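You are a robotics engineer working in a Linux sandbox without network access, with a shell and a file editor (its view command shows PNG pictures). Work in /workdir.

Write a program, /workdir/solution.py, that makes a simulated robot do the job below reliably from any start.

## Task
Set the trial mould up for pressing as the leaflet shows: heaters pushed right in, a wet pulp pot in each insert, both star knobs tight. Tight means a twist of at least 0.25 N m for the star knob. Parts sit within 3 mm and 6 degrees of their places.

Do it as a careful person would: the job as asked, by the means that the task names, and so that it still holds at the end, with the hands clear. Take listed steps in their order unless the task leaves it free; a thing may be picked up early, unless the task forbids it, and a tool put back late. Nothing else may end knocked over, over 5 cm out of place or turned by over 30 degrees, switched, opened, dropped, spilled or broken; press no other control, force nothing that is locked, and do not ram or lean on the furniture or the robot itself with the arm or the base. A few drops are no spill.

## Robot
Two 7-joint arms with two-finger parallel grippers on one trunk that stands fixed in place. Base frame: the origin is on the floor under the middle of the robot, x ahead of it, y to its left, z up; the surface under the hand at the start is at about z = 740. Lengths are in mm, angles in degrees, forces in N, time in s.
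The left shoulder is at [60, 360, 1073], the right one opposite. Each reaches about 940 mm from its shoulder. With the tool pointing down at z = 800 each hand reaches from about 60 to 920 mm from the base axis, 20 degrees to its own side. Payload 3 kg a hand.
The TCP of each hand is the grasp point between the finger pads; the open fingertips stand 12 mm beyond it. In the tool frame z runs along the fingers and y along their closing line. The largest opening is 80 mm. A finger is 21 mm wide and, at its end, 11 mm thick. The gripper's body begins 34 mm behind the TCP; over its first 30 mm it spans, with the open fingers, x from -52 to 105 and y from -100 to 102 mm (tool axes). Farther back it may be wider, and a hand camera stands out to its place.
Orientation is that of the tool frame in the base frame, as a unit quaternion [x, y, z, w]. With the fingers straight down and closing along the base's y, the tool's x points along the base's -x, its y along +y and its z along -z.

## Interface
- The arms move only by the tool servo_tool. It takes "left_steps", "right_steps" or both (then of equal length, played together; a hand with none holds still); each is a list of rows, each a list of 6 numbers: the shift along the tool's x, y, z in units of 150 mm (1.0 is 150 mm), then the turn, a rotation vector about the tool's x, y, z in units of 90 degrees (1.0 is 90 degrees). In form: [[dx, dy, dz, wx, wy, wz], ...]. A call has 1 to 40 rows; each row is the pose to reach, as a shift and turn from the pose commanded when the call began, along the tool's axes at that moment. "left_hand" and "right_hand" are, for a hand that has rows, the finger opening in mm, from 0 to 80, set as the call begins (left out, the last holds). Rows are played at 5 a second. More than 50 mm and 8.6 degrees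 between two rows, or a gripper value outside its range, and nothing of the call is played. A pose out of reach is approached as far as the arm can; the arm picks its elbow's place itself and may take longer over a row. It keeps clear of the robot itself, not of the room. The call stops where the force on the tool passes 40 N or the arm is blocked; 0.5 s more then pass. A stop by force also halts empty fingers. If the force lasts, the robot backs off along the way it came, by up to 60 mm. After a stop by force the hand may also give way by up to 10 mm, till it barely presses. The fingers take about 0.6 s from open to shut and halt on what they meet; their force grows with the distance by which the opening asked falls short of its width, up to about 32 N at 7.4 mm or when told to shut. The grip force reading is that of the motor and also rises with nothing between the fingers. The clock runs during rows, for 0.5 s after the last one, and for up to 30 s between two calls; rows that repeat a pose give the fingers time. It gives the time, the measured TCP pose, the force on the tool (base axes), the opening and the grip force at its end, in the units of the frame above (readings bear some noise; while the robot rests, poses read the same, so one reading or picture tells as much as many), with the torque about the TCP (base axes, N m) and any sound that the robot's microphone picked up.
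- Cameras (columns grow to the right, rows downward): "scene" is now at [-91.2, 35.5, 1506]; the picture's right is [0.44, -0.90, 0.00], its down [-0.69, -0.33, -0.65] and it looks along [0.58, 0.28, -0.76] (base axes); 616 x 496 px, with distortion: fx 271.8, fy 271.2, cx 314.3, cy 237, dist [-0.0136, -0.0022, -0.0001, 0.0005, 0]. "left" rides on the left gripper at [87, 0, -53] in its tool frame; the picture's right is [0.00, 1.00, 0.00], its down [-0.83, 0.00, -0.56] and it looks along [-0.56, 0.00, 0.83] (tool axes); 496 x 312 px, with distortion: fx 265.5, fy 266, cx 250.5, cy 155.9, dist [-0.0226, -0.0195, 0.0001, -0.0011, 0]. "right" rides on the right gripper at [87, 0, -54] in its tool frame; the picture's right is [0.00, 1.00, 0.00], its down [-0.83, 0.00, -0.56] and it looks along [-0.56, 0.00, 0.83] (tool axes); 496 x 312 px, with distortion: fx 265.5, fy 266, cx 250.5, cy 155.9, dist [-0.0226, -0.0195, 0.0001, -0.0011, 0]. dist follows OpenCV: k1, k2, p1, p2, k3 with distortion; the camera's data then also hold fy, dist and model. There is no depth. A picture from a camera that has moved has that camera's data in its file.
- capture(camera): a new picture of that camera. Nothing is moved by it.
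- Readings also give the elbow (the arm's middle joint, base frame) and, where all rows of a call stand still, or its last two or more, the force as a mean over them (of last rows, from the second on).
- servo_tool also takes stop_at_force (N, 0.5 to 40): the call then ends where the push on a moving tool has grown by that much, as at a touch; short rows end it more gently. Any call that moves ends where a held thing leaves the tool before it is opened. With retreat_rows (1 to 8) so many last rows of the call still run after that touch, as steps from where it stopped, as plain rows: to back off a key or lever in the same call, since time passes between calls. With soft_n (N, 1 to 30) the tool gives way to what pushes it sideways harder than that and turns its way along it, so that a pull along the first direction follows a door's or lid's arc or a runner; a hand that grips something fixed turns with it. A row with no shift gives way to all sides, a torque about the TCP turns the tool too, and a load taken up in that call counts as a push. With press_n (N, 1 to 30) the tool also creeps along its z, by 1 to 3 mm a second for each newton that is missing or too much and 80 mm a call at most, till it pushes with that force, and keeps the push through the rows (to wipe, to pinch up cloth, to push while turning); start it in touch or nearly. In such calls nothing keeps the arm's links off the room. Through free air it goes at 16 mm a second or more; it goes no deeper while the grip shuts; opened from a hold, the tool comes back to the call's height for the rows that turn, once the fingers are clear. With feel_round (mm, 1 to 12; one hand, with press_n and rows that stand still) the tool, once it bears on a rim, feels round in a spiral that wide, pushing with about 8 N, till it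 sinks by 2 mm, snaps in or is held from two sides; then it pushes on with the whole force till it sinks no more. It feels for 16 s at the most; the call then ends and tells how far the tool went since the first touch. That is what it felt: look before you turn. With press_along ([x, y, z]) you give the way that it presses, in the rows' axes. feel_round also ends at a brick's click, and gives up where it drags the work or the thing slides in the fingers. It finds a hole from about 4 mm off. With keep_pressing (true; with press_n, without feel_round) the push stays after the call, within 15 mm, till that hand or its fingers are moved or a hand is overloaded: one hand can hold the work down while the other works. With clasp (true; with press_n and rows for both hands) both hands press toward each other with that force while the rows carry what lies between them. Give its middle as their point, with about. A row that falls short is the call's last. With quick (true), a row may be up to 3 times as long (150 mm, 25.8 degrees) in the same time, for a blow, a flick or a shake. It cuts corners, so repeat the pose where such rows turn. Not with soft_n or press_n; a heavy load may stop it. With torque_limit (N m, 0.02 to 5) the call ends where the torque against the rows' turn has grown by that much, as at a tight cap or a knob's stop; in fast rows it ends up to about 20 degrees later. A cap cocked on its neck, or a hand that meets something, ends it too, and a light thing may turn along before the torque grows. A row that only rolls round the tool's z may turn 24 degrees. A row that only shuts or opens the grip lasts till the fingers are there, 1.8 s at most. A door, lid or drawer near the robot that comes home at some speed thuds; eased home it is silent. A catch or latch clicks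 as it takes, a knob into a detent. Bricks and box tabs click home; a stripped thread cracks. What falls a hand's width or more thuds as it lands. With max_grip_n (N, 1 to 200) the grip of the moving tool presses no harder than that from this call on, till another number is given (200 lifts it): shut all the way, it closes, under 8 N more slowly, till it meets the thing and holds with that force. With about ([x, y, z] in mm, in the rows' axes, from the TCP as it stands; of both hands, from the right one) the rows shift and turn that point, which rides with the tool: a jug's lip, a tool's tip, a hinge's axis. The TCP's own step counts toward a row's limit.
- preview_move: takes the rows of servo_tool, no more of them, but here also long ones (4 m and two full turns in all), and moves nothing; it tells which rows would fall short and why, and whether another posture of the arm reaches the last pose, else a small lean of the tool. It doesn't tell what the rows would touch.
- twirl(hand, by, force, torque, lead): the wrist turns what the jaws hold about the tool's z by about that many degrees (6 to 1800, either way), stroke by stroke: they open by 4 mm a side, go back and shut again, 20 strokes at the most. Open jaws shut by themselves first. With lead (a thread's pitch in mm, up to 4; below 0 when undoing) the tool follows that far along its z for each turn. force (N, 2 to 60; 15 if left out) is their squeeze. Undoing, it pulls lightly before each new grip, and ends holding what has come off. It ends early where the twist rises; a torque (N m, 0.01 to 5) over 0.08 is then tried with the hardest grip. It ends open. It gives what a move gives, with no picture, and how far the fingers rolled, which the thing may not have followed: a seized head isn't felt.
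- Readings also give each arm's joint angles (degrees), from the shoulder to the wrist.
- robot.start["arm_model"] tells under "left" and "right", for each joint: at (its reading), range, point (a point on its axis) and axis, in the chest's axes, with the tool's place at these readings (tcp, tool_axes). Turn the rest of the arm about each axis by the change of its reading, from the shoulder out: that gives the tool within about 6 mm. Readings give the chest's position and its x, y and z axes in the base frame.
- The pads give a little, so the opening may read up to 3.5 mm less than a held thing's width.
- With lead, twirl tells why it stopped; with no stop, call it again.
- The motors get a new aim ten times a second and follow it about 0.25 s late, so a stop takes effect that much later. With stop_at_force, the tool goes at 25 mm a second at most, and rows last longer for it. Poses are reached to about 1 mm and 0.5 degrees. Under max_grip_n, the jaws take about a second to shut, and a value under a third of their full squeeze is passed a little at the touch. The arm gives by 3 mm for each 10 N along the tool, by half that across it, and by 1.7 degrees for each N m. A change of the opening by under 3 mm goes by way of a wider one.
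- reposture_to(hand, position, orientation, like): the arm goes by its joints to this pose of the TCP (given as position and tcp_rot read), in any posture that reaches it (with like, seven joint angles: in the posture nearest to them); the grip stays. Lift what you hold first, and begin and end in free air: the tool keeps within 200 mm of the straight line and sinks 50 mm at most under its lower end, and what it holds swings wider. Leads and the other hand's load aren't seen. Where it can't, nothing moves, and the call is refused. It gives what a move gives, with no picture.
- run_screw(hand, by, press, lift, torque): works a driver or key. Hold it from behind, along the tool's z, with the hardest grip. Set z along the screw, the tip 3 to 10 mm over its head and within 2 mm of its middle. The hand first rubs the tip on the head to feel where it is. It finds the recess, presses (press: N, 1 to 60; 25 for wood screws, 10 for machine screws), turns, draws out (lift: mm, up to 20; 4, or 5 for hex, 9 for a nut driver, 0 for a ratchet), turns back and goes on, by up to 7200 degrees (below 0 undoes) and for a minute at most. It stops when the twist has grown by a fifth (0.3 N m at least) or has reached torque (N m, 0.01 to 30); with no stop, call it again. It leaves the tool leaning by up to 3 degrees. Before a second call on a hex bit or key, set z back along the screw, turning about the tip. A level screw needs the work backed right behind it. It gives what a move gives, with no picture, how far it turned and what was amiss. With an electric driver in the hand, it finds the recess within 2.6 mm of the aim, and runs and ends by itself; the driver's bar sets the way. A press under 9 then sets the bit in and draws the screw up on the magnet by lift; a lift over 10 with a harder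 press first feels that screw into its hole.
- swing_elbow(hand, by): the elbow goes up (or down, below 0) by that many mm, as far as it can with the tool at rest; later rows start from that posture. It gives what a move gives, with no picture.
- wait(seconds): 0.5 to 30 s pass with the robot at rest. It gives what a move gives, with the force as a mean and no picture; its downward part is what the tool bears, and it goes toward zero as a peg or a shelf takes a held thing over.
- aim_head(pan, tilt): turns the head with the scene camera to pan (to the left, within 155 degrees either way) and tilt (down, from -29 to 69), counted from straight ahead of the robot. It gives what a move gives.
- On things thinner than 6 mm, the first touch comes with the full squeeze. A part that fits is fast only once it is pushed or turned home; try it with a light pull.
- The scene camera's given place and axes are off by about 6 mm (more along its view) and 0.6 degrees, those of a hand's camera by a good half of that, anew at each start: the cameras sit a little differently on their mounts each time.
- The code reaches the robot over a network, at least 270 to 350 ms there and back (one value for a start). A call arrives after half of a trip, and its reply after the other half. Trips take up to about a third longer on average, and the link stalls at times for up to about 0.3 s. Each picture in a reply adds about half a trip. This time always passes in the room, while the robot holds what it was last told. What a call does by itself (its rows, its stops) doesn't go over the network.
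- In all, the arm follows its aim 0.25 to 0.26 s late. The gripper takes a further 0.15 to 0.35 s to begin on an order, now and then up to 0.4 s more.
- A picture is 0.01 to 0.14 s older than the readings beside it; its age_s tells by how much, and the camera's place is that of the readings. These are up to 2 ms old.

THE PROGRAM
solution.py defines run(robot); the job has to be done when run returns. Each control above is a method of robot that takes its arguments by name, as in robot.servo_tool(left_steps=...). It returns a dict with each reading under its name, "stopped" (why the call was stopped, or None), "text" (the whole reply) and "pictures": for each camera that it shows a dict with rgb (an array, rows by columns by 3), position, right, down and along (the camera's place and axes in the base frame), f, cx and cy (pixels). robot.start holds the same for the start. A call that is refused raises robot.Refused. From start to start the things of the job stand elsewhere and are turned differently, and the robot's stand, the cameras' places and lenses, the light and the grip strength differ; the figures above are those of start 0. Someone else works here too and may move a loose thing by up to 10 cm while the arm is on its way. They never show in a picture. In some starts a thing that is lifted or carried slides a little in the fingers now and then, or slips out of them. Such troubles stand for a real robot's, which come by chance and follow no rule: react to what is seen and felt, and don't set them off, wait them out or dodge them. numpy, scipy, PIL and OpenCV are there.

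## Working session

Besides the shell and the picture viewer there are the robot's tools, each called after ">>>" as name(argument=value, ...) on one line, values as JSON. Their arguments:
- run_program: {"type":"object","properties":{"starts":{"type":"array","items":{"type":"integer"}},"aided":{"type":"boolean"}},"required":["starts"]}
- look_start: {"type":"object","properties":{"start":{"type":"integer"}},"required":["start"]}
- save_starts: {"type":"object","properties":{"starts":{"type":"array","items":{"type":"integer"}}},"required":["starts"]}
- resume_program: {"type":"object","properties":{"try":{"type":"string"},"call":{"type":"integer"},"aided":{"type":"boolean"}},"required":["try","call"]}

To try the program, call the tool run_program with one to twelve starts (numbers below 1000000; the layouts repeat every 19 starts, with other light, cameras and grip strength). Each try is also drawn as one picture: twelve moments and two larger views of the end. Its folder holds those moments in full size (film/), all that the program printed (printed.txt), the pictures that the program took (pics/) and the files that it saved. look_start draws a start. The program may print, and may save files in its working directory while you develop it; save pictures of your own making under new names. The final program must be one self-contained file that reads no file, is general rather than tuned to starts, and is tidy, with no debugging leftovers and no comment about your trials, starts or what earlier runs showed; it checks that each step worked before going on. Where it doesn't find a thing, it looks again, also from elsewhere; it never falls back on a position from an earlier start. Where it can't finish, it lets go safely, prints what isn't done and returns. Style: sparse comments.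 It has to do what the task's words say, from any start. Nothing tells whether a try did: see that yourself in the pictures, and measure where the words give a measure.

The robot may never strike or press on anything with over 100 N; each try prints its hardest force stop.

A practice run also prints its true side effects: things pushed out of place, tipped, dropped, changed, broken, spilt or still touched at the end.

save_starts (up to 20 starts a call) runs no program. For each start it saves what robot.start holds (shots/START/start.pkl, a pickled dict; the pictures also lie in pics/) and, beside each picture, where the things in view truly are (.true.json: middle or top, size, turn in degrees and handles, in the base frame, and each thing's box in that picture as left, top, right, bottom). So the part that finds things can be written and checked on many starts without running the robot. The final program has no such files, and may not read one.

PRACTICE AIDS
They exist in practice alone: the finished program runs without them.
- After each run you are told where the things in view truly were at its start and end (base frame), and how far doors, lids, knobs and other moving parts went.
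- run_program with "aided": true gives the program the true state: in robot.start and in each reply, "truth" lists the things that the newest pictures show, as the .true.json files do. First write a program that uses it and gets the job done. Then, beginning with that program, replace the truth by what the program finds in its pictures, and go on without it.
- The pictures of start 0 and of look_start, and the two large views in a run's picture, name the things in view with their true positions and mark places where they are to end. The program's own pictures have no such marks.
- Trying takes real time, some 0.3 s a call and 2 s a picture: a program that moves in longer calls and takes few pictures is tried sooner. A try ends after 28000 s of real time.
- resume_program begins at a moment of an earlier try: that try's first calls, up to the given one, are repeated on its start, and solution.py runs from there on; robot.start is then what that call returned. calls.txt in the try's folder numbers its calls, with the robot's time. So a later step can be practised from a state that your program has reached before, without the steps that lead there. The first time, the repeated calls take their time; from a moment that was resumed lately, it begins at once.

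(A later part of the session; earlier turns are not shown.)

```bash
cd /workdir; cat src/g_job.py | head -520
```

```text
# ---------------------------------------------------------------- handling

# The right camera's x, y, z, the lean and the opening; the left one goes 600 mm beside it.
SURVEY = ((350, -250, 1070, -34, 80), (470, -250, 1070, -24, 20), (580, -250, 1100, -14, 80),
          (580, 50, 1100, -14, 20), (470, 50, 1070, -24, 80), (350, 50, 1070, -34, 20))
SURVEY_SHIFTS = vec(0, 0, 0), vec(-20, 90, 0), vec(-10, -90, 0)
PARKED = {"left": vec(392, 650, 980, 0, 0, 0), "right": vec(400, -500, 980, 0, 0, 0)}
PAD = np.array([((-9, 0, PAD_BACK), (9, 0, PAD_TIP))])
DETOUR = 60.0


def edge_grasps(plate):
    """Ways to pinch the upper edge of a tipped plate over its middle punch, which turns it parallel to the pads."""
    for sign, skew in product((1, -1), (0, 25)):
        axes = plate.axes @ tool_axes(90 - 90 * sign, 0, sign * (skew - 90))
        pose = np.r_[plate.place + plate.axes @ vec(0, 24, -5) - (5 - skew / 7) * axes[:, 2], tool_angles(axes)]
        yield skew, Grasp(plate, pose, 0, -90 * sign)


def grasps(part):
    """Ways to take a part, each with a cost of its own."""
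    kind = part.kind
    if kind is PLATE and part.tipped:
        yield from edge_grasps(part)
        return
    if kind is PLATE:
        ways = product((0, 180), (0,), (0, -18, 18), (0, -15, 15, -30, 30))
    elif kind is HEATER:
        ways = product((0, 180), (0, 12, 24, -15, -30), (0, -12, 12, -22, 22), (0,))
    elif part.upside_down:
        ways = product(range(0, 360, 20), (130, -156), (0,), (10,))
    elif part.tipped:
        ways = [(90 - 90 * sign, lean + sign * part.pitch, 0, kind.height - 6) for sign in (1, -1) for lean in (-50, -25, 0, 24)]
    else:
        ways = product(range(0, 360, 10), (0, 12, 24, -15, -30, -45), (0,), (kind.grip, kind.grip + 7))
    for twist, level, roll, along in ways:
        axes, target = part.axes @ tool_axes(twist, level, roll), part.place + along * part.axis
        if kind is PLATE:
            target += (kind.grip + abs(roll) / 4) * part.axes[:, 2]
        pose = np.r_[target - kind.grip * axes[:, 2] * (kind is HEATER), tool_angles(axes)]
        pose[2] += max(0, TABLE + 1.5 - lowest(pose, hand_boxes(kind.opening)))
        if lowest(pose, PAD) > target[2] - 2:
            continue
        grasp = Grasp(part, pose, level, roll * (kind is PLATE))
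        if kind is PLATE:
            yield abs(along), grasp
        elif kind is HEATER:
            yield abs(level) + 1.5 * abs(roll), grasp
        elif part.tipped:
            yield DETOUR * (grasp.upright_lean is None) + abs(level) / 10, grasp
        else:
            yield abs(level) + 10 * (along - kind.grip), grasp


class Handler:
    """Looks over the bench, and takes parts up and puts them down."""

    def __init__(self, robot):
        self.robot, self.bench = robot, Bench()
        self.arms = Arm(robot, "left"), Arm(robot, "right")
        self.calibrated, self.surveys, self.failed_grasps = False, 0, []

    @property
    def base(self):
        return self.bench.base

    def travel(self, arm, pose, opening=None):
        """Up, across over everything, and down to a pose."""
        arm.anchor()
        pose = arm.unwound(pose)
        boxes = hand_boxes(max(arm.width, opening or 0), arm.load and arm.load.solid, shut=True)
        route = self.bench.route(arm.pose, pose, boxes, 18 if arm.load else 26)
        arm.move(arm.line(route[0], 25) + list(route[1:]) + arm.line(pose, 28, start=route[-1]), opening)

    def park(self, arm):
        if norm(arm.pose - PARKED[arm.name]) > 20:
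            self.travel(arm, PARKED[arm.name])
        arm.anchored = False  # Every stop of the other arm resets this one's commanded pose too.

    def engage(self, arm):
        for other in self.arms:
            if other is not arm:
                self.park(other)
        return arm

    def handier_arm(self, point):
        return self.engage(min(self.arms, key=lambda arm: abs(arm.spare_reach(point) - 300)))

    def survey(self):
        """Takes in the whole table, each time from other places."""
        for arm in self.arms:
            if self.base:
                self.park(arm)
            arm.anchor()
        views, shift = {arm: [] for arm in self.arms}, SURVEY_SHIFTS[self.surveys % len(SURVEY_SHIFTS)]
        self.surveys += 1
        for x, y, z, lean, opening in SURVEY:
            right = np.r_[vec(x, y, z) + shift - tool_axes(0, lean) @ NOMINAL_MOUNT[0], 0, lean, 0]
            goals = shifted(right, 600 * EY), right
            paths = [arm.line(goal) for arm, goal in zip(self.arms, goals)]
            count = max(4, *map(len, paths)) + 2
            rows = {f"{arm.name}_steps": arm.rows((path + path[-1:] * count)[:count]) for arm, path in zip(self.arms, paths)}
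            reply = self.robot.servo_tool(left_hand=opening, right_hand=opening, **rows)
            for arm, goal in zip(self.arms, goals):
                arm.took(reply, goal)
                views[arm].append(arm.look())
        if not self.calibrated:
            self.calibrate(views)
        views = sum(views.values(), [])
        if not self.bench.locate_base(views):
            raise Setback("the mould's base isn't seen")
        self.bench.rebuild(views)
        DBG.bench(self.bench)  #DBG

    def calibrate(self, views):
        mounts = {arm: calibrate(views[arm]) for arm in self.arms}
        if not all(mounts.values()):
            raise Setback("the fingers aren't seen clearly")
        for arm, mount in mounts.items():
            for view in views[arm]:
                view.place(mount)
            arm.mount, arm.tint = mount, table_tint(views[arm])
            for view in views[arm]:
                view.set_tint(arm.tint)
        self.calibrated = True

    def work_yaw(self, arm, kind):
        return self.base.yaw - 90 * arm.side * (kind is not HEATER)

    def seating(self, arm, grasp):
        """The tool's pose with the part in its next seat, or None if this hold allows none."""
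        kind = grasp.part.kind
        place, yaw = self.base.point(*self.base.next_seat(kind)), self.work_yaw(arm, kind)
        if grasp.level == grasp.bank == 0 and not (kind is HEATER and abs(wrap(grasp.part.yaw - grasp.pose[3])) > 90):
            pose = arm.unwound(grasp.placing(place, yaw, 0, 0))
            return pose if arm.strain(pose) < 8 else None
        if kind is not SENSOR or not -70 < grasp.level < 45:
            return None
        cloud, boxes = self.bench.cloud(grasp.part), hand_boxes(kind.opening)
        poses = [arm.unwound(grasp.placing(place, yaw + twist, grasp.level, 0)) for twist in range(0, 360, 15)]
        rooms = [(min(clearance(cloud, shifted(pose, 10 * EZ), boxes), 14) - arm.strain(pose), pose)
                 for pose in poses if arm.strain(pose) < 4]
        room, pose = max(rooms, key=lambda option: option[0], default=(0, None))
        return pose if room > 9 else None

    def best_grasp(self, parts, settled=False):
        """Cost, arm and grasp of the best way to take one of the parts; a settled hand would rather stay."""
        best = np.inf, None, None
        for part in parts:
            cloud = self.bench.cloud(part, clutter=part.kind in ROUND)
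            for cost, grasp in sorted(grasps(part), key=lambda option: option[0]):
                if cost > best[0]:
                    break
                room, above = (clearance(cloud, pose, hand_boxes(grasp.opening)) for pose in (grasp.pose, grasp.brink))
                cost += 30 * max(0, 7 - room) + 3 * max(0, 14 - room) + 40 * sum(map(grasp.resembles, self.failed_grasps))
                for arm in self.arms if above > 6 else ():
                    held = replace(grasp, pose=arm.unwound(grasp.pose))
                    change = held.approach - arm.pose
                    total = (cost + max(arm.strain(held.pose), arm.strain(held.approach)) + norm(change[:3]) / 150
                             + abs(held.pose[3] - self.work_yaw(arm, part.kind)) / 30 + settled * min(norm(change), 25))
                    if total < best[0]:
                        total += DETOUR * (self.seating(arm, held) is None)
                    if total < best[0]:
                        best = total, arm, held
        return best

    def sight(self, arm, part):
        """The part as a look from close by shows it, or one from higher up."""
        close = arm.pose
        for lift in (0, 110):
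            arm.rise(close[2] + lift)
            view = arm.look()
            shown = self.bench.update(view, part)
            if shown:
                break
        else:
            raise Setback(f"the {part.kind.name} isn't where it was")
        seen = min(shown, key=lambda other: norm(other.middle - part.middle))
        if part.kind in ROUND and not seen.tipped:
            seen.place = refine_round([view], seen).place
        if lift and norm(seen.middle - part.middle) < 8:
            arm.glide(close)
        DBG.log("sight", part.kind.name, seen.place, seen.place - part.place, round(seen.score, 2), np.array([seen.yaw, seen.pitch, seen.roll]))  #DBG
        seen.pitch, seen.roll = (angle * (abs(angle) > 1.5) for angle in (seen.pitch, seen.roll))
        return seen

    def pick(self, parts):
        """Takes up one of the parts; returns the arm that holds it."""
        settled = False
        for _ in range(12):
            cost, arm, grasp = self.best_grasp(parts, settled)
            if not grasp:
                raise Setback(f"the {parts[0].kind.name} is out of reach")
            DBG.log("grasp", arm.name, grasp.part.kind.name, grasp.pose, grasp.level, round(cost))  #DBG
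            change = grasp.approach - arm.pose
            if not settled or norm(change[:3]) > 12 or norm(change[3:]) > 8:
                self.travel(self.engage(arm), grasp.approach, grasp.opening)
                parts, settled = [self.sight(arm, grasp.part)], True
                continue
            arm.move(arm.line(grasp.brink, 10), grasp.opening)
            arm.touch(grasp.pose, 6)
            if norm(arm.position - grasp.pose[:3]) < 6.5 and arm.grip(grasp):
                self.bench.take(grasp.part)
                arm.look()  #DBG
                return arm
            DBG.setback("grasp failed")  #DBG
            self.failed_grasps.append(grasp.pose)
            arm.glide(grasp.approach)
            settled = False
        raise Setback(f"the {parts[0].kind.name} can't be taken up")

    def resting_place(self, arm):
        """A pose for putting the held part on free table, from where it is best taken up again; and the part there."""
        grasp, options = arm.load, []
        tilt = grasp.pose[4] if grasp.upright_lean is None else grasp.upright_lean, np.clip(grasp.bank, -43, 43)
        cloud, boxes = self.bench.cloud(), hand_boxes(grasp.opening, grasp.solid)
        near = at_height(0.7 * self.base.centre + 0.3 * arm.position, TABLE)
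        for spot, twist in product(self.bench.free_spots(grasp.part.kind.radius, near)[::5], (0, 45, -45, 90, -90, 135, -135, 180)):
            part = grasp.carried(np.r_[spot, arm.pose[3] + twist, tilt]).on_table()
            pose = arm.unwound(grasp.placing(part.place, arm.pose[3] + twist, *tilt))
            if arm.strain(pose) > 3 or not self.bench.is_free(part.top()):
                continue
            over, part = grasp.roll_over(pose) if grasp.by_edge else (pose, part)
            if all(arm.strain(p) < 3 and clearance(cloud, p, boxes) > 12 for p in (pose, over)):
                pitch = np.clip(part.pitch, -90, 90) * part.tipped
                part = replace(part, pitch=pitch, roll=0.0).on_table()
                options.append((self.best_grasp([part])[0], len(options), pose, part))
                if options[-1][0] < 25 + DETOUR * part.tipped or len(options) == 60:
                    break
        if not options:
            raise Setback("there is no free room on the table")
        return min(options)[2:]

    def set_down(self, arm):
        pose, part = self.resting_place(arm)
        DBG.log("set down", part.kind.name, pose, part.place, part.yaw, part.pitch)  #DBG
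        self.travel(arm, shifted(pose, 18 * EZ))
        arm.touch(shifted(pose, -6 * EZ), 3, slow=12)
        if arm.load.by_edge:
            # Pressed onto the table so that it doesn't slide, the plate rolls upright in a light pinch.
            past, arm.load = arm.load.roll_over(arm.pose)[0], None
            arm.glide(shifted(arm.pose, -6 * EZ))
            arm.look()  #DBG
            arm.play(arm.line(at_height((arm.pose + past) / 2, arm.pose[2]), 3, False), 0, max_grip_n=2)
            arm.look()  #DBG
            for _ in range(2):
                arm.play(arm.line(past, 3, False), 18)
            arm.look()  #DBG
        else:
            arm.release()
        self.bench.parts.append(part)
        arm.glide(arm.position - 36 * arm.axes[:, 2] + 12 * EZ)
        return part

    def fetch(self, parts):
        """Takes up a part in a hold that allows seating it, by way of the table if need be."""
        for _ in range(4):
            arm = self.pick(parts)
            if self.seating(arm, arm.load) is not None:
                return arm
            parts = [self.set_down(arm)]
        raise Setback(f"the {parts[0].kind.name} can't be brought to its seat")


# ---------------------------------------------------------------- the job

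LANE_START = -142.0
LEAD_IN = {SENSOR: 20, INSERT: 21, POT: 35, SLEEVE: 64, PLATE: 36, KNOB: 18}
TOLERANCE = 3.0
VIEWPOINTS = (0, 0), (25, 25), (-15, -30)
# Yaw and lean with which a heater's tip tries its bore; it may sit askew in the fingers.
POKES = sorted(((1.5 * i, 1.6 * (k + i % 2 / 2)) for i in range(-2, 3) for k in range(-5, 6)),
               key=lambda poke: np.hypot(1.9 * poke[0], poke[1] - 0.2))[:22]


class Job(Handler):
    def view_base(self, arm, kind, y, shift=(0, 0)):
        x, y, z = (-75, y / 2, 895) if kind is HEATER else (0, y + 35 * arm.side, 915)
        yaw = self.work_yaw(arm, kind)
        self.travel(arm, np.r_[self.base.point(x, y, z) + turn(yaw * EZ) @ vec(*shift, 0), yaw, 0, 0], 80)
        return arm.look()

    def inspect(self, arm, kind, seat):
        """Looks at the base afresh, if need be from several places, and tells how far a part is from its seat."""
        found, off = False, np.inf
        self.base.fitted.append((kind, seat))
        try:
            for shift in VIEWPOINTS:
                view = self.view_base(arm, kind, seat[1], shift)
                found |= self.bench.locate_base([view])
                off = min(off, misplacement(view, self.base.parts()[-1]))
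                if found and off < TOLERANCE:
                    break
        finally:
            self.base.fitted.pop()
        if not found:
            raise Setback("the mould's base isn't seen")
        return off

    def present(self, kind, parts=None):
        """Fetches a part and looks at the base from over its seat; returns the arm and its pose with the part home."""
        parts = parts or self.bench.loose(kind)
        if not parts:
            raise Setback(f"no {kind.name} is seen")
        arm = self.fetch(parts)
        self.travel(arm, np.r_[at_height(self.seating(arm, arm.load), 900), self.work_yaw(arm, kind), 0, 0])
        arm.anchor()
        if kind is not PLATE:
            view = arm.look()
            view.paint(view.clear, arm.load.carried(arm.pose).solid(3))
            self.base.refit([view])
        home = self.seating(arm, arm.load)
        if home is None:
            raise Setback(f"the {kind.name} can't be brought to its seat")
        if kind is not HEATER:
            if arm.load.level:
                self.travel(arm, shifted(home, 70 * EZ))
            arm.glide(shifted(home, LEAD_IN[kind] * EZ))
        return arm, home

    def clear_lane(self, y):
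        """Moves parts out of the way to a bore, all but one heater, which it returns."""
        boxes = hand_boxes(HEATER.opening, corners((-82, -9, -6), (13, 9, 13)))
        lane = [np.r_[self.base.point(x, y, 767), self.base.yaw, 0, 0] for x in np.linspace(LANE_START, -110, 4)]
        for _ in range(6):
            blocking = [part for part in self.bench.parts if min(clearance(part.top(), pose, boxes) for pose in lane) < 10]
            others = [part for part in blocking if part.kind is not HEATER]
            if not others and len(blocking) < 2:
                return blocking
            self.set_down(self.pick((others or blocking)[:1]))
        raise Setback("the way to the heater bores isn't clear")

    def sweep_lane(self, y):
        """Eases a holder that juts into the way to a bore aside, with the shut fingertips."""
        x, across, _ = (self.base.local(self.bench.clutter) - y * EY).T
        jutting = across[(x > LANE_START - 14) & (x < -88) & (abs(across) < 25)]
        DBG.log("jutting", len(jutting))  #DBG
        if len(jutting) < 6:
            return False
        side = np.sign(jutting.mean())
        edge = max((side * jutting).min(), -6)
        arm = self.handier_arm(self.base.point(LANE_START, y, TABLE))
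        for x in np.linspace(-100, LANE_START, 3):
            start, end = (self.base.point(x, y + side * offset, TABLE + 15) for offset in (edge - 24, 18))
            self.travel(arm, np.r_[start + 30 * EZ, self.base.yaw, 0, 0], 0)
            if not arm.touch(start, 4):
                arm.touch(end, 12)
                arm.glide(start)
        self.survey()
        return True

    def fit_heater(self, seat):
        x, y, z = seat
        in_lane = self.clear_lane(y)
        if self.sweep_lane(y):
            in_lane = self.clear_lane(y)
        arm, home = self.present(HEATER, in_lane)

        def at(head, yaw=0.0, lean=0.0):
            return arm.load.placing(self.base.point(head, y, z), home[3] + yaw, lean, 0)

        def depth():
            return self.base.local(arm.load.carried(arm.pose).place)[0]

        self.travel(arm, shifted(at(LANE_START), 35 * EZ))
        if arm.touch(at(LANE_START), 5):
            raise Setback("the heater met something before the base")
        for poke in POKES:
            arm.glide(at(LANE_START + 3, *poke), 5)
            if not arm.touch(at(-120, *poke), 5, slow=16) or depth() > -126:
                break
            arm.glide(arm.position - 6 * heading(self.base.yaw), 6)
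        else:
            raise Setback("the heater doesn't find its bore")
        DBG.log("poke", POKES.index(poke), poke)  #DBG
        arm.touch(at(-76, *poke), 14)
        if depth() < -100:
            arm.touch(at(LANE_START, *poke), 20)
            raise Setback("the heater sticks in its bore")
        behind = self.behind_heater(seat, x - depth())
        arm.release()
        arm.glide(behind, 15)
        arm.set_fingers(0)
        self.push_heater(arm, seat)
        return arm

    def behind_heater(self, seat, out):
        return np.r_[self.base.point(*seat + vec(-32 - out, 0, 9)), self.base.yaw, 0, 0]

    def push_heater(self, arm, seat, out=None):
        """Pushes a heater home with the shut fingertips, going behind it first if told how far it is out."""
        if out is not None:
            self.travel(arm, shifted(self.behind_heater(seat, out), 35 * EZ), 0)
            if arm.touch(self.behind_heater(seat, out), 5):
                raise Setback("the fingers met something behind the heater")
        arm.touch(self.behind_heater(seat, -17), 18, slow=14)
        arm.glide(arm.position - 14 * heading(self.base.yaw), 10)
        arm.rise(815)

    def fit_upright(self, kind):
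        arm, home = self.present(kind)
        if kind is POT:
            if not arm.touch(shifted(home, -2 * EZ), 3, slow=18) or arm.pose[2] > home[2] + 14:
                raise Setback("the pot doesn't go into its insert")
        else:
            force = 12 if kind is PLATE else 8
            arm.touch(shifted(home, -7 * EZ), force, slow=11)
            for search in ({}, {"feel_round": 5}, {"feel_round": 8}):
                if arm.pose[2] > home[2] + 3.5:
                    arm.play([arm.pose] * 4, press_n=10, press_along=(-EZ @ arm.axes).tolist(), **search)
                    arm.touch(at_height(arm.pose, min(home[2], arm.pose[2]) - 7), force, slow=11)
            if arm.pose[2] > home[2] + 4.5:
                raise Setback(f"the {kind.name} doesn't go home")
        arm.release()
        arm.rise(890)
        return arm

    def fit_knob(self):
        arm, home = self.present(KNOB)
        if not arm.touch(home, 4, slow=16):
            raise Setback("the star knob doesn't meet its post")
        arm.load = None
        self.tighten(arm)
        return arm

    def tighten(self, arm, seat=None):
        """Screws down the knob that is in the fingers, or the one that is on a given post."""
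        if seat is not None:
            home = np.r_[self.base.point(*seat) + KNOB.grip * EZ, self.work_yaw(arm, KNOB), 0, 0]
            self.travel(arm, shifted(home, 40 * EZ), KNOB.opening)
            arm.touch(shifted(home, 3 * EZ), 4)
        tight = False
        for _ in range(7):
            reply = self.robot.twirl(hand=arm.name, by=900, force=15, torque=0.4, lead=1.25)
            arm.took(reply, arm.pose)
            arm.adopt_reading()
            tight = "rose to the torque" in (reply["stopped"] or "")
            if tight or arm.width < KNOB.radius:
                break
        arm.rise(900)
        if not tight:
            raise Setback("the star knob doesn't get tight")

    def mend(self, kind, seat):
        """Finishes a part that is already on its way into its seat; returns the arm used, or None."""
        arm = self.handier_arm(self.base.point(*seat))
        off = self.inspect(arm, kind, seat)
        if kind is KNOB and off < 10:
            self.tighten(arm, seat)
        elif kind is HEATER and off < np.inf:
            self.push_heater(arm, seat, off)
        elif off > TOLERANCE:
            return None
        return arm

    def free_hands(self):
        for arm in self.arms:
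            if self.base and arm.pose[2] < 890:
                arm.rise(arm.pose[2] + 50)
            if arm.load:
                self.set_down(arm)

    def advance(self, kind, again):
        """Fits the next part of a kind and sees that it sits right."""
        if again or not self.base:
            self.free_hands()
            self.survey()
        if kind is HEATER and not again:
            self.base.put_off_lanes_near([heater.place for heater in self.bench.loose(HEATER)])
        seat = self.base.next_seat(kind)
        DBG.log("STEP", len(self.base.fitted), kind.name, seat)  #DBG
        arm = self.mend(kind, seat) if again else None
        if not arm:
            arm = self.fit_heater(seat) if kind is HEATER else self.fit_knob() if kind is KNOB else self.fit_upright(kind)
        if self.inspect(arm, kind, seat) > TOLERANCE:
            raise Setback(f"the {kind.name} isn't seen in its seat")
        self.base.fitted.append((kind, seat))

    def review(self, again):
        """Sees that the heaters and the sensor are still home."""
        if again:
            self.free_hands()
        arm = self.handier_arm(self.base.point(0, 0, BASE_TOP))
        view = self.view_base(arm, HEATER, (0, -60, 60)[again % 3])
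        self.base.refit([view])
        for (kind, seat), part in zip(self.base.fitted, self.base.parts()):
            off = misplacement(view, part) if kind in (HEATER, SENSOR) else 0
            if off > TOLERANCE:
                if kind is HEATER and off < np.inf:
                    self.push_heater(arm, seat, off)
                raise Setback(f"a {kind.name} isn't seen in its seat any more")

    def leave(self, again):
        if again < 3:
            self.free_hands()
        for arm in self.arms if self.base else ():
            self.park(arm)

    def persist(self, step, *arguments):
        """Tries a step several times; returns what still went wrong, or None."""
        for again in range(6):
            try:
                return step(*arguments, again)
            except (Setback, self.robot.Refused) as setback:
                trouble = setback
                DBG.setback(setback)  #DBG
        return trouble


def run(robot):
    job = Job(robot)
    steps = [kind for kind in SEATS for _ in range(kind.count)]
    for done, kind in enumerate(steps):
        trouble = job.persist(job.advance, kind)
        if trouble:
            print(f"Stopped, as {trouble}. Not fitted: {', '.join(kind.name for kind in steps[done:])}.")
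            break
    else:
        trouble = job.persist(job.review)
        print(f"Not sure of the result: {trouble}." if trouble else "The mould is set up for pressing.")
```

```bash
cd /workdir; sed -n 520,530p src/g_job.py; cat src/a_core.py src/b_view.py src/c_calib.py
```

```text
        print(f"Not sure of the result: {trouble}." if trouble else "The mould is set up for pressing.")
    trouble = job.persist(job.leave)
    if trouble:
        print(f"The hands aren't parked: {trouble}.")
"""Sets the trial mould up for pressing, in the leaflet's order: heaters, sensor,
inserts, pots, stop sleeves, punch plate, star knobs. Millimetres and degrees."""
from dataclasses import dataclass, replace
from itertools import product

import cv2
import numpy as np
from scipy import ndimage
from scipy.optimize import least_squares
from scipy.spatial.transform import Rotation

TABLE = 740.0
EX, EY, EZ = np.eye(3)


def vec(*values):
    return np.array(values, float)


def at_height(point, z):
    return vec(point[0], point[1], z)


def norm(v):
    return float(np.linalg.norm(v))


def wrap(angle, period=360.0):
    return (angle + period / 2) % period - period / 2


def turn(rotvec):
    return Rotation.from_rotvec(rotvec, degrees=True).as_matrix()


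def rotvec(matrix):
    return Rotation.from_matrix(matrix).as_rotvec(degrees=True)


def heading(yaw):
    return vec(np.cos(np.radians(yaw)), np.sin(np.radians(yaw)), 0)


def bearing(v):
    return float(np.degrees(np.arctan2(v[1], v[0])))


def tool_axes(yaw, lean=0.0, roll=0.0):
    """Fingers down with the camera looking toward `yaw`; a lean tips them that way, a roll to its left."""
    return Rotation.from_euler("ZXY", (yaw, roll, -lean), degrees=True).as_matrix() * (-1, 1, -1)


def tool_angles(axes):
    yaw, roll, pitch = Rotation.from_matrix(axes * (-1, 1, -1)).as_euler("ZXY", degrees=True)
    return vec(yaw, -pitch, roll)


def shifted(pose, shift):
    """A pose is x, y, z, yaw, lean and roll."""
    return np.r_[pose[:3] + shift, pose[3:]]


def circle(centre, radius, n, u=EX, v=EY):
    """Points on a circle, and their tangents."""
    a = np.arange(n)[:, None] * 2 * np.pi / n
    return centre + radius * (np.cos(a) * u + np.sin(a) * v), np.cos(a) * v - np.sin(a) * u


def segment(a, b, n):
    a, b = vec(*a), vec(*b)
    return a + (np.arange(n)[:, None] + 0.5) / n * (b - a), np.tile((b - a) / norm(b - a), (n, 1))


def join(curves):
    return np.vstack([c[0] for c in curves]), np.vstack([c[1] for c in curves])


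def corners(low, high):
    return np.array([(x, y, z) for x in (low[0], high[0]) for y in (low[1], high[1])
                     for z in (low[2], high[2])], float)


def drum(foot, radius, height):
    ring = circle(foot, radius, 16)[0]
    return np.vstack([ring, ring + height * EZ])


# ---------------------------------------------------------------- pictures

def edge_field(tone, blur):
    """Edge strength (0 to 1) and doubled gradient angle, as complex numbers."""
    down, across = np.gradient(cv2.GaussianBlur(tone, (0, 0), blur), axis=(0, 1))
    field = ((down + 1j * across) ** 2).sum(-1)
    return (field / (np.abs(field) + 0.03 ** 2)).astype(np.complex64)


class View:
    """A hand camera's picture, placed by the tool's pose and the camera's mount."""

    def __init__(self, picture, tcp, axes, opening, mount):
        self.rgb = cv2.GaussianBlur(picture["rgb"].astype(np.float32), (0, 0), 0.5)
        self.height, self.width = self.rgb.shape[:2]
        self.focal = vec(picture["f"], picture.get("fy", picture["f"]))
        self.middle = vec(picture["cx"], picture["cy"])
        self.dist = picture.get("dist", [0.0] * 5)
        self.tcp, self.tool, self.opening = tcp, axes, opening
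        self.place(mount)

    def place(self, mount):
        self.eye = self.tcp + self.tool @ mount[0]
        self.axes = self.tool @ mount[1]
        self.clear = np.ones((self.height, self.width), np.uint8)
        for side in (-1, 1):
            for inner, outer, back, front in ((0, 16, -14, 13), (4, 29, -36, -8)):
                box = corners((-11.5, side * (self.opening / 2 + inner - 1), back),
                              (11.5, side * (self.opening / 2 + outer), front))
                self.paint(self.clear, self.tcp + box @ self.tool.T)

    def set_tint(self, tint):
        """Lightness, and redness and blueness against green, all relative to the table."""
        red, green, blue = np.moveaxis(np.log(self.rgb + 6) - tint.astype(np.float32), -1, 0)
        self.tone = np.dstack([green, red - green, blue - green])
        self.fields = [np.dstack([f.real, f.imag]) for f in (edge_field(self.tone, blur) for blur in (0.7, 1.4))]

    def support(self, points, tangents):
        """How well the picture's edges run along a model's (1 at best), and the share in sight."""
        pixels = self.project(points)
        du, dv = (self.project(points + 0.2 * tangents) - pixels).T
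        doubled = 2 * np.arctan2(du, dv)
        field = self.fields[norm(points[0] - self.eye) < 190]
        agreement = -(self.sample(field, pixels) * np.c_[np.cos(doubled), np.sin(doubled)]).sum(1)
        facing = tangents.any(1)
        seen = self.sees(points) & facing
        return agreement[seen].sum() / max(seen.sum(), 1), seen.sum() / max(facing.sum(), 1)

    def paint(self, mask, solid, value=0):
        hull = cv2.convexHull(np.clip(self.project(solid), -2000, 2000).astype(np.int32))
        cv2.fillConvexPoly(mask, hull, value)

    def project(self, points):
        q = (points - self.eye) @ self.axes
        depth = np.maximum(q[..., 2], 1.0)
        x, y = q[..., 0] / depth, q[..., 1] / depth
        k1, k2, p1, p2, k3 = self.dist
        r2 = np.minimum(x * x + y * y, 1.6)
        gain = 1 + r2 * (k1 + r2 * (k2 + r2 * k3))
        u = x * gain + 2 * p1 * x * y + p2 * (r2 + 2 * x * x)
        v = y * gain + p1 * (r2 + 2 * y * y) + 2 * p2 * x * y
        return np.stack([u, v], -1) * self.focal + self.middle

    def ray(self, pixel):
        matrix = np.array([[self.focal[0], 0, self.middle[0]], [0, self.focal[1], self.middle[1]], [0, 0, 1]])
        x, y = cv2.undistortPoints(vec(*pixel).reshape(1, 1, 2), matrix, vec(*self.dist)).ravel()
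        return self.axes @ vec(x, y, 1)

    def on_level(self, pixel, z):
        ray = self.ray(pixel)
        return self.eye + ray * (z - self.eye[2]) / min(ray[2], -1e-3)

    def sample(self, image, pixels, smooth=cv2.INTER_LINEAR):
        flat = pixels.ndim == 2
        grid = np.clip(pixels[None] if flat else pixels, -9, 2000).astype(np.float32)
        out = cv2.remap(image, grid[..., 0], grid[..., 1], smooth, borderMode=cv2.BORDER_REPLICATE)
        return out[0] if flat else out

    def sees(self, points, mask=None):
        pixels = self.project(points)
        inside = (pixels > 2).all(-1) & (pixels < (self.width - 3, self.height - 3)).all(-1)
        return inside & (self.sample(self.clear if mask is None else mask, pixels, cv2.INTER_NEAREST) > 0)

    def colour(self, points):
        return self.sample(self.rgb, self.project(points))

    def edges(self, points, tangents, reach):
        """The picture's edges within `reach` pixels of model edges: places, normals, validity."""
        pixels = self.project(points)
        along = self.project(points + 0.2 * tangents) - pixels
        along /= np.linalg.norm(along, axis=1, keepdims=True) + 1e-9
        normal = np.c_[-along[:, 1], along[:, 0]]
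        offsets = np.arange(-reach - 1, reach + 1.01, 0.25)
        line = pixels[:, None] + offsets[:, None] * normal[:, None]
        profile = sum(self.sample(self.rgb, line + k * along[:, None], cv2.INTER_CUBIC) for k in (-0.7, 0, 0.7)) / 3
        slope = np.linalg.norm(profile[:, 4:] - profile[:, :-4], axis=2)
        offsets = offsets[2:-2]
        peaks = (slope[:, 1:-1] >= slope[:, :-2]) & (slope[:, 1:-1] > slope[:, 2:])
        score = slope[:, 1:-1] * peaks * np.exp(-0.5 * (offsets[1:-1] / reach) ** 2)
        rows, best = np.arange(len(points)), score.argmax(1) + 1
        before, peak, after = slope[rows, best - 1], slope[rows, best], slope[rows, best + 1]
        shift = offsets[best] + 0.125 * (before - after) / np.minimum(before - 2 * peak + after, -1e-6)
        return pixels + shift[:, None] * normal, normal, score.max(1) > 5


def fit_edges(views, model, guess, spread, reaches=(4, 2, 1.5), masks=None):
    """Moves a model's edges onto the pictures' edges.

    model(view, parameters) gives points and tangents (zero where hidden); spread is the guess's uncertainty.
    Returns the parameters, the share of the visible edges that fit, and their number."""
    guess = vec(*guess)
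    best, share, count = guess, 0.0, 0
    for reach in reaches:
        matches, visible = [], 0
        for i, view in enumerate(views):
            points, tangents = model(view, best)
            found, normal, valid = view.edges(points, tangents, reach)
            seen = view.sees(points, masks and masks[i]) & tangents.any(1)
            visible += seen.sum()
            matches.append((view, valid & seen, found[valid & seen], normal[valid & seen]))
        if sum(len(m[2]) for m in matches) < 6:
            return best, 0.0, 0

        def misfit(p):
            return np.concatenate([((view.project(model(view, p)[0][used]) - found) * normal).sum(1)
                                   for view, used, found, normal in matches])

        def cost(p):
            error, scale = misfit(p), 0.3 * reach
            robust = np.sign(error) * scale * np.sqrt(np.log1p((error / scale) ** 2))
            return np.r_[robust, (p - guess) / spread]

        best = guess + least_squares(lambda d: cost(guess + d), best - guess, max_nfev=15).x
        count = int((np.abs(misfit(best)) < 1.0).sum())
        share = count / visible
    return best, share, count


def table_tint(views):
    points = Grid(vec(560, 250, TABLE), (180, 420), 8).points
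    tones = np.log(np.vstack([view.colour(points)[view.sees(points)] for view in views]) + 6)
    return np.median(tones - tones[:, 1:2], axis=0) + np.median(tones[:, 1])


COLOURS = {
    "table": lambda light, red, blue: (abs(red + blue) < 0.10) & (abs(red - blue) < 0.08),
    "brass": lambda light, red, blue: (red - blue > 0.33) & (blue < -0.14) | (light > 0.55) & (blue < -0.06) & (red > -0.05),
    "pulp": lambda light, red, blue: (abs(red - 0.17) < 0.07) & (abs(blue) < 0.045) & (light > -0.4),
    "beige": lambda light, red, blue: (abs(red - 0.17) < 0.08) & (abs(red - blue - 0.23) < 0.08),
    "blue": lambda light, red, blue: (blue > 0.2) & (blue - red > 0.3),
    "green": lambda light, red, blue: (red < -0.17) & (blue < -0.12),
    "red": lambda light, red, blue: (red > 0.33) & (blue > -0.1),
    "pale": lambda light, red, blue: (abs(red - 0.13) < 0.09) & (abs(blue - 0.08) < 0.1) & (red + blue > 0.11) & (light > -0.35),
    "steel": lambda light, red, blue: (abs(red - 0.11) < 0.09) & (blue > 0.03) & (blue < 0.2) & (red - blue < 0.07),
    "black": lambda light, red, blue: (light < -0.2) & (red + blue > 0.07) & (abs(red - blue) < 0.25),
}


def coloured(tone, colour):
    return COLOURS[colour](*np.moveaxis(tone, -1, 0))


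class Grid:
    """Level raster, with x along its rows and y along its columns."""

    def __init__(self, centre, half, step):
        self.step = step
        x, y = (c + np.arange(-h, h + 1e-6, step) for c, h in zip(centre, np.broadcast_to(half, 2)))
        self.points = np.stack(np.broadcast_arrays(x[:, None], y[None], centre[2]), -1).astype(float)

    def total(self, field, offsets, weights=None):
        """At each cell, the weighted sum of a field over a pattern of offsets."""
        cells = np.rint(offsets[:, :2] / self.step).astype(int)
        rim = np.abs(cells).max()
        padded = np.pad(field, rim)
        rows, columns = field.shape
        out = np.zeros_like(field)
        for k, (i, j) in enumerate(cells + rim):
            part = padded[i:i + rows, j:j + columns]
            out += part if weights is None else part * weights[k]
        return out

    def peaks(self, score, least, apart):
        size = 2 * int(apart / self.step) + 1
        cells = np.argwhere((score >= least) & (score == ndimage.maximum_filter(score, size)))
        return sorted(map(tuple, cells), key=lambda cell: -score[cell])


class Level:
    """A picture laid out on a level plane, where patterns of edges and colours are sought."""

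    def __init__(self, view, grid):
        self.grid = grid
        self.seen = view.sees(grid.points).astype(np.float32)
        self.tone = view.sample(view.tone, view.project(grid.points))
        self.edge = self.seen * edge_field(self.tone, 0.9)

    def blank(self, view, solid):
        """Leaves out what a known solid covers."""
        mask = np.ones_like(view.clear)
        view.paint(mask, solid)
        outside = view.sees(self.grid.points, mask)
        self.seen *= outside
        self.edge *= outside

    def edge_score(self, points, tangents):
        """How well edges run along the pattern (1 at best), and the share of it in sight."""
        weights = (-(tangents[:, 0] - 1j * tangents[:, 1]) ** 2).astype(np.complex64)
        seen = self.grid.total(self.seen, points)
        return self.grid.total(self.edge, points, weights).real / np.maximum(seen, 1), seen / len(points)

    def colour_score(self, points, colour):
        hits = self.grid.total(coloured(self.tone, colour) * self.seen, points)
        return hits / np.maximum(self.grid.total(self.seen, points), 1)


NOMINAL_MOUNT = (vec(86.6, 0, -53.5), turn(-34.3 * EY) @ np.c_[EY, -EX, EZ])
PAD_FACE, PAD_TIP, PAD_BACK, PAD_OUTER, FINGER_OUTER = 9.0, 10.5, -4.7, 9.4, 14.4


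def finger_edges(opening, extra):
    edges = []
    for side in (-1, 1):
        def point(out, z):
            return PAD_FACE, side * (opening / 2 + extra + out), z
        edges += [segment(point(PAD_OUTER, PAD_BACK + 3), point(PAD_OUTER, PAD_TIP - 2), 8),
                  segment(point(FINGER_OUTER, PAD_BACK + 3), point(FINGER_OUTER, PAD_TIP - 2), 5),
                  segment(point(2.5, PAD_TIP), point(PAD_OUTER - 1, PAD_TIP), 7),
                  segment(point(6.5, PAD_BACK), point(PAD_OUTER - 1, PAD_BACK), 3)]
    return join(edges)


def rough_camera_shift(views):
    """Slides a pattern of dark pads and light fingers over the pictures."""
    y, z = np.meshgrid(np.arange(-80, 80.1, 0.5), np.arange(-22, 32.1, 0.5))
    plane = np.stack([np.full_like(y, PAD_FACE), y, z], -1)
    sums = [cv2.integral(np.log(view.colour(view.tcp + plane @ view.tool.T).mean(-1) + 10)) for view in views]
    dy, dz = np.meshgrid(np.arange(-11, 11.1, 0.5), np.arange(-13, 13.1, 0.5))

    def contrast(table, opening, stretch):
        def mean(y0, y1, z0, z1):
            a, b = (np.rint((v + dy + 80) * 2).astype(int) for v in np.sort((opening / 2 + vec(y0, y1)) * stretch))
            c, d = (np.rint((v + dz + 22) * 2).astype(int) for v in (z0, z1))
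            return (table[d, b] - table[d, a] - table[c, b] + table[c, a]) / ((b - a) * (d - c))
        low, high = PAD_BACK, PAD_TIP
        return (2 * (mean(10, 14, low + 1, high - 1) - mean(6, 9.5, low + 1, high - 1))
                + mean(7, 9.5, low - 3, low - 0.5) - mean(7, 9.5, low + 0.5, low + 3)
                + np.maximum(mean(2, 9, high + 0.5, high + 3) - mean(2, 9, high - 3, high - 0.5), 0))

    scales = np.arange(0.88, 1.121, 0.01)
    scores = np.array([sum(contrast(table, view.opening, side * scale) for view, table in zip(views, sums)
                           for side in (-1, 1)) for scale in scales])
    k, row, column = np.unravel_index(scores.argmax(), scores.shape)
    pad = vec(PAD_FACE, 0, (PAD_TIP + PAD_BACK) / 2)
    return (pad - NOMINAL_MOUNT[0]) - (pad + vec(0, dy[row, column], dz[row, column]) - NOMINAL_MOUNT[0]) / scales[k]


def calibrate(views):
    """The camera's true mount, from the fingers in pictures placed with the nominal one."""
    place, axes = NOMINAL_MOUNT

    def model(view, p):
        points, tangents = finger_edges(view.opening, p[6])
        back = turn(p[3:6])
        return view.tcp + (place + (points - place - p[:3]) @ back) @ view.tool.T, tangents @ back @ view.tool.T

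    p, share, _ = fit_edges(views, model, np.r_[rough_camera_shift(views), 0, 0, 0, 0],
                            vec(3, 3, 3, 0.3, 0.3, 0.3, 0.1), (3, 2, 1.5), [np.ones_like(v.clear) for v in views])
    DBG.log("calib", p, share)  #DBG
    return (place + p[:3], turn(p[3:6]) @ axes) if share > 0.6 else None
```

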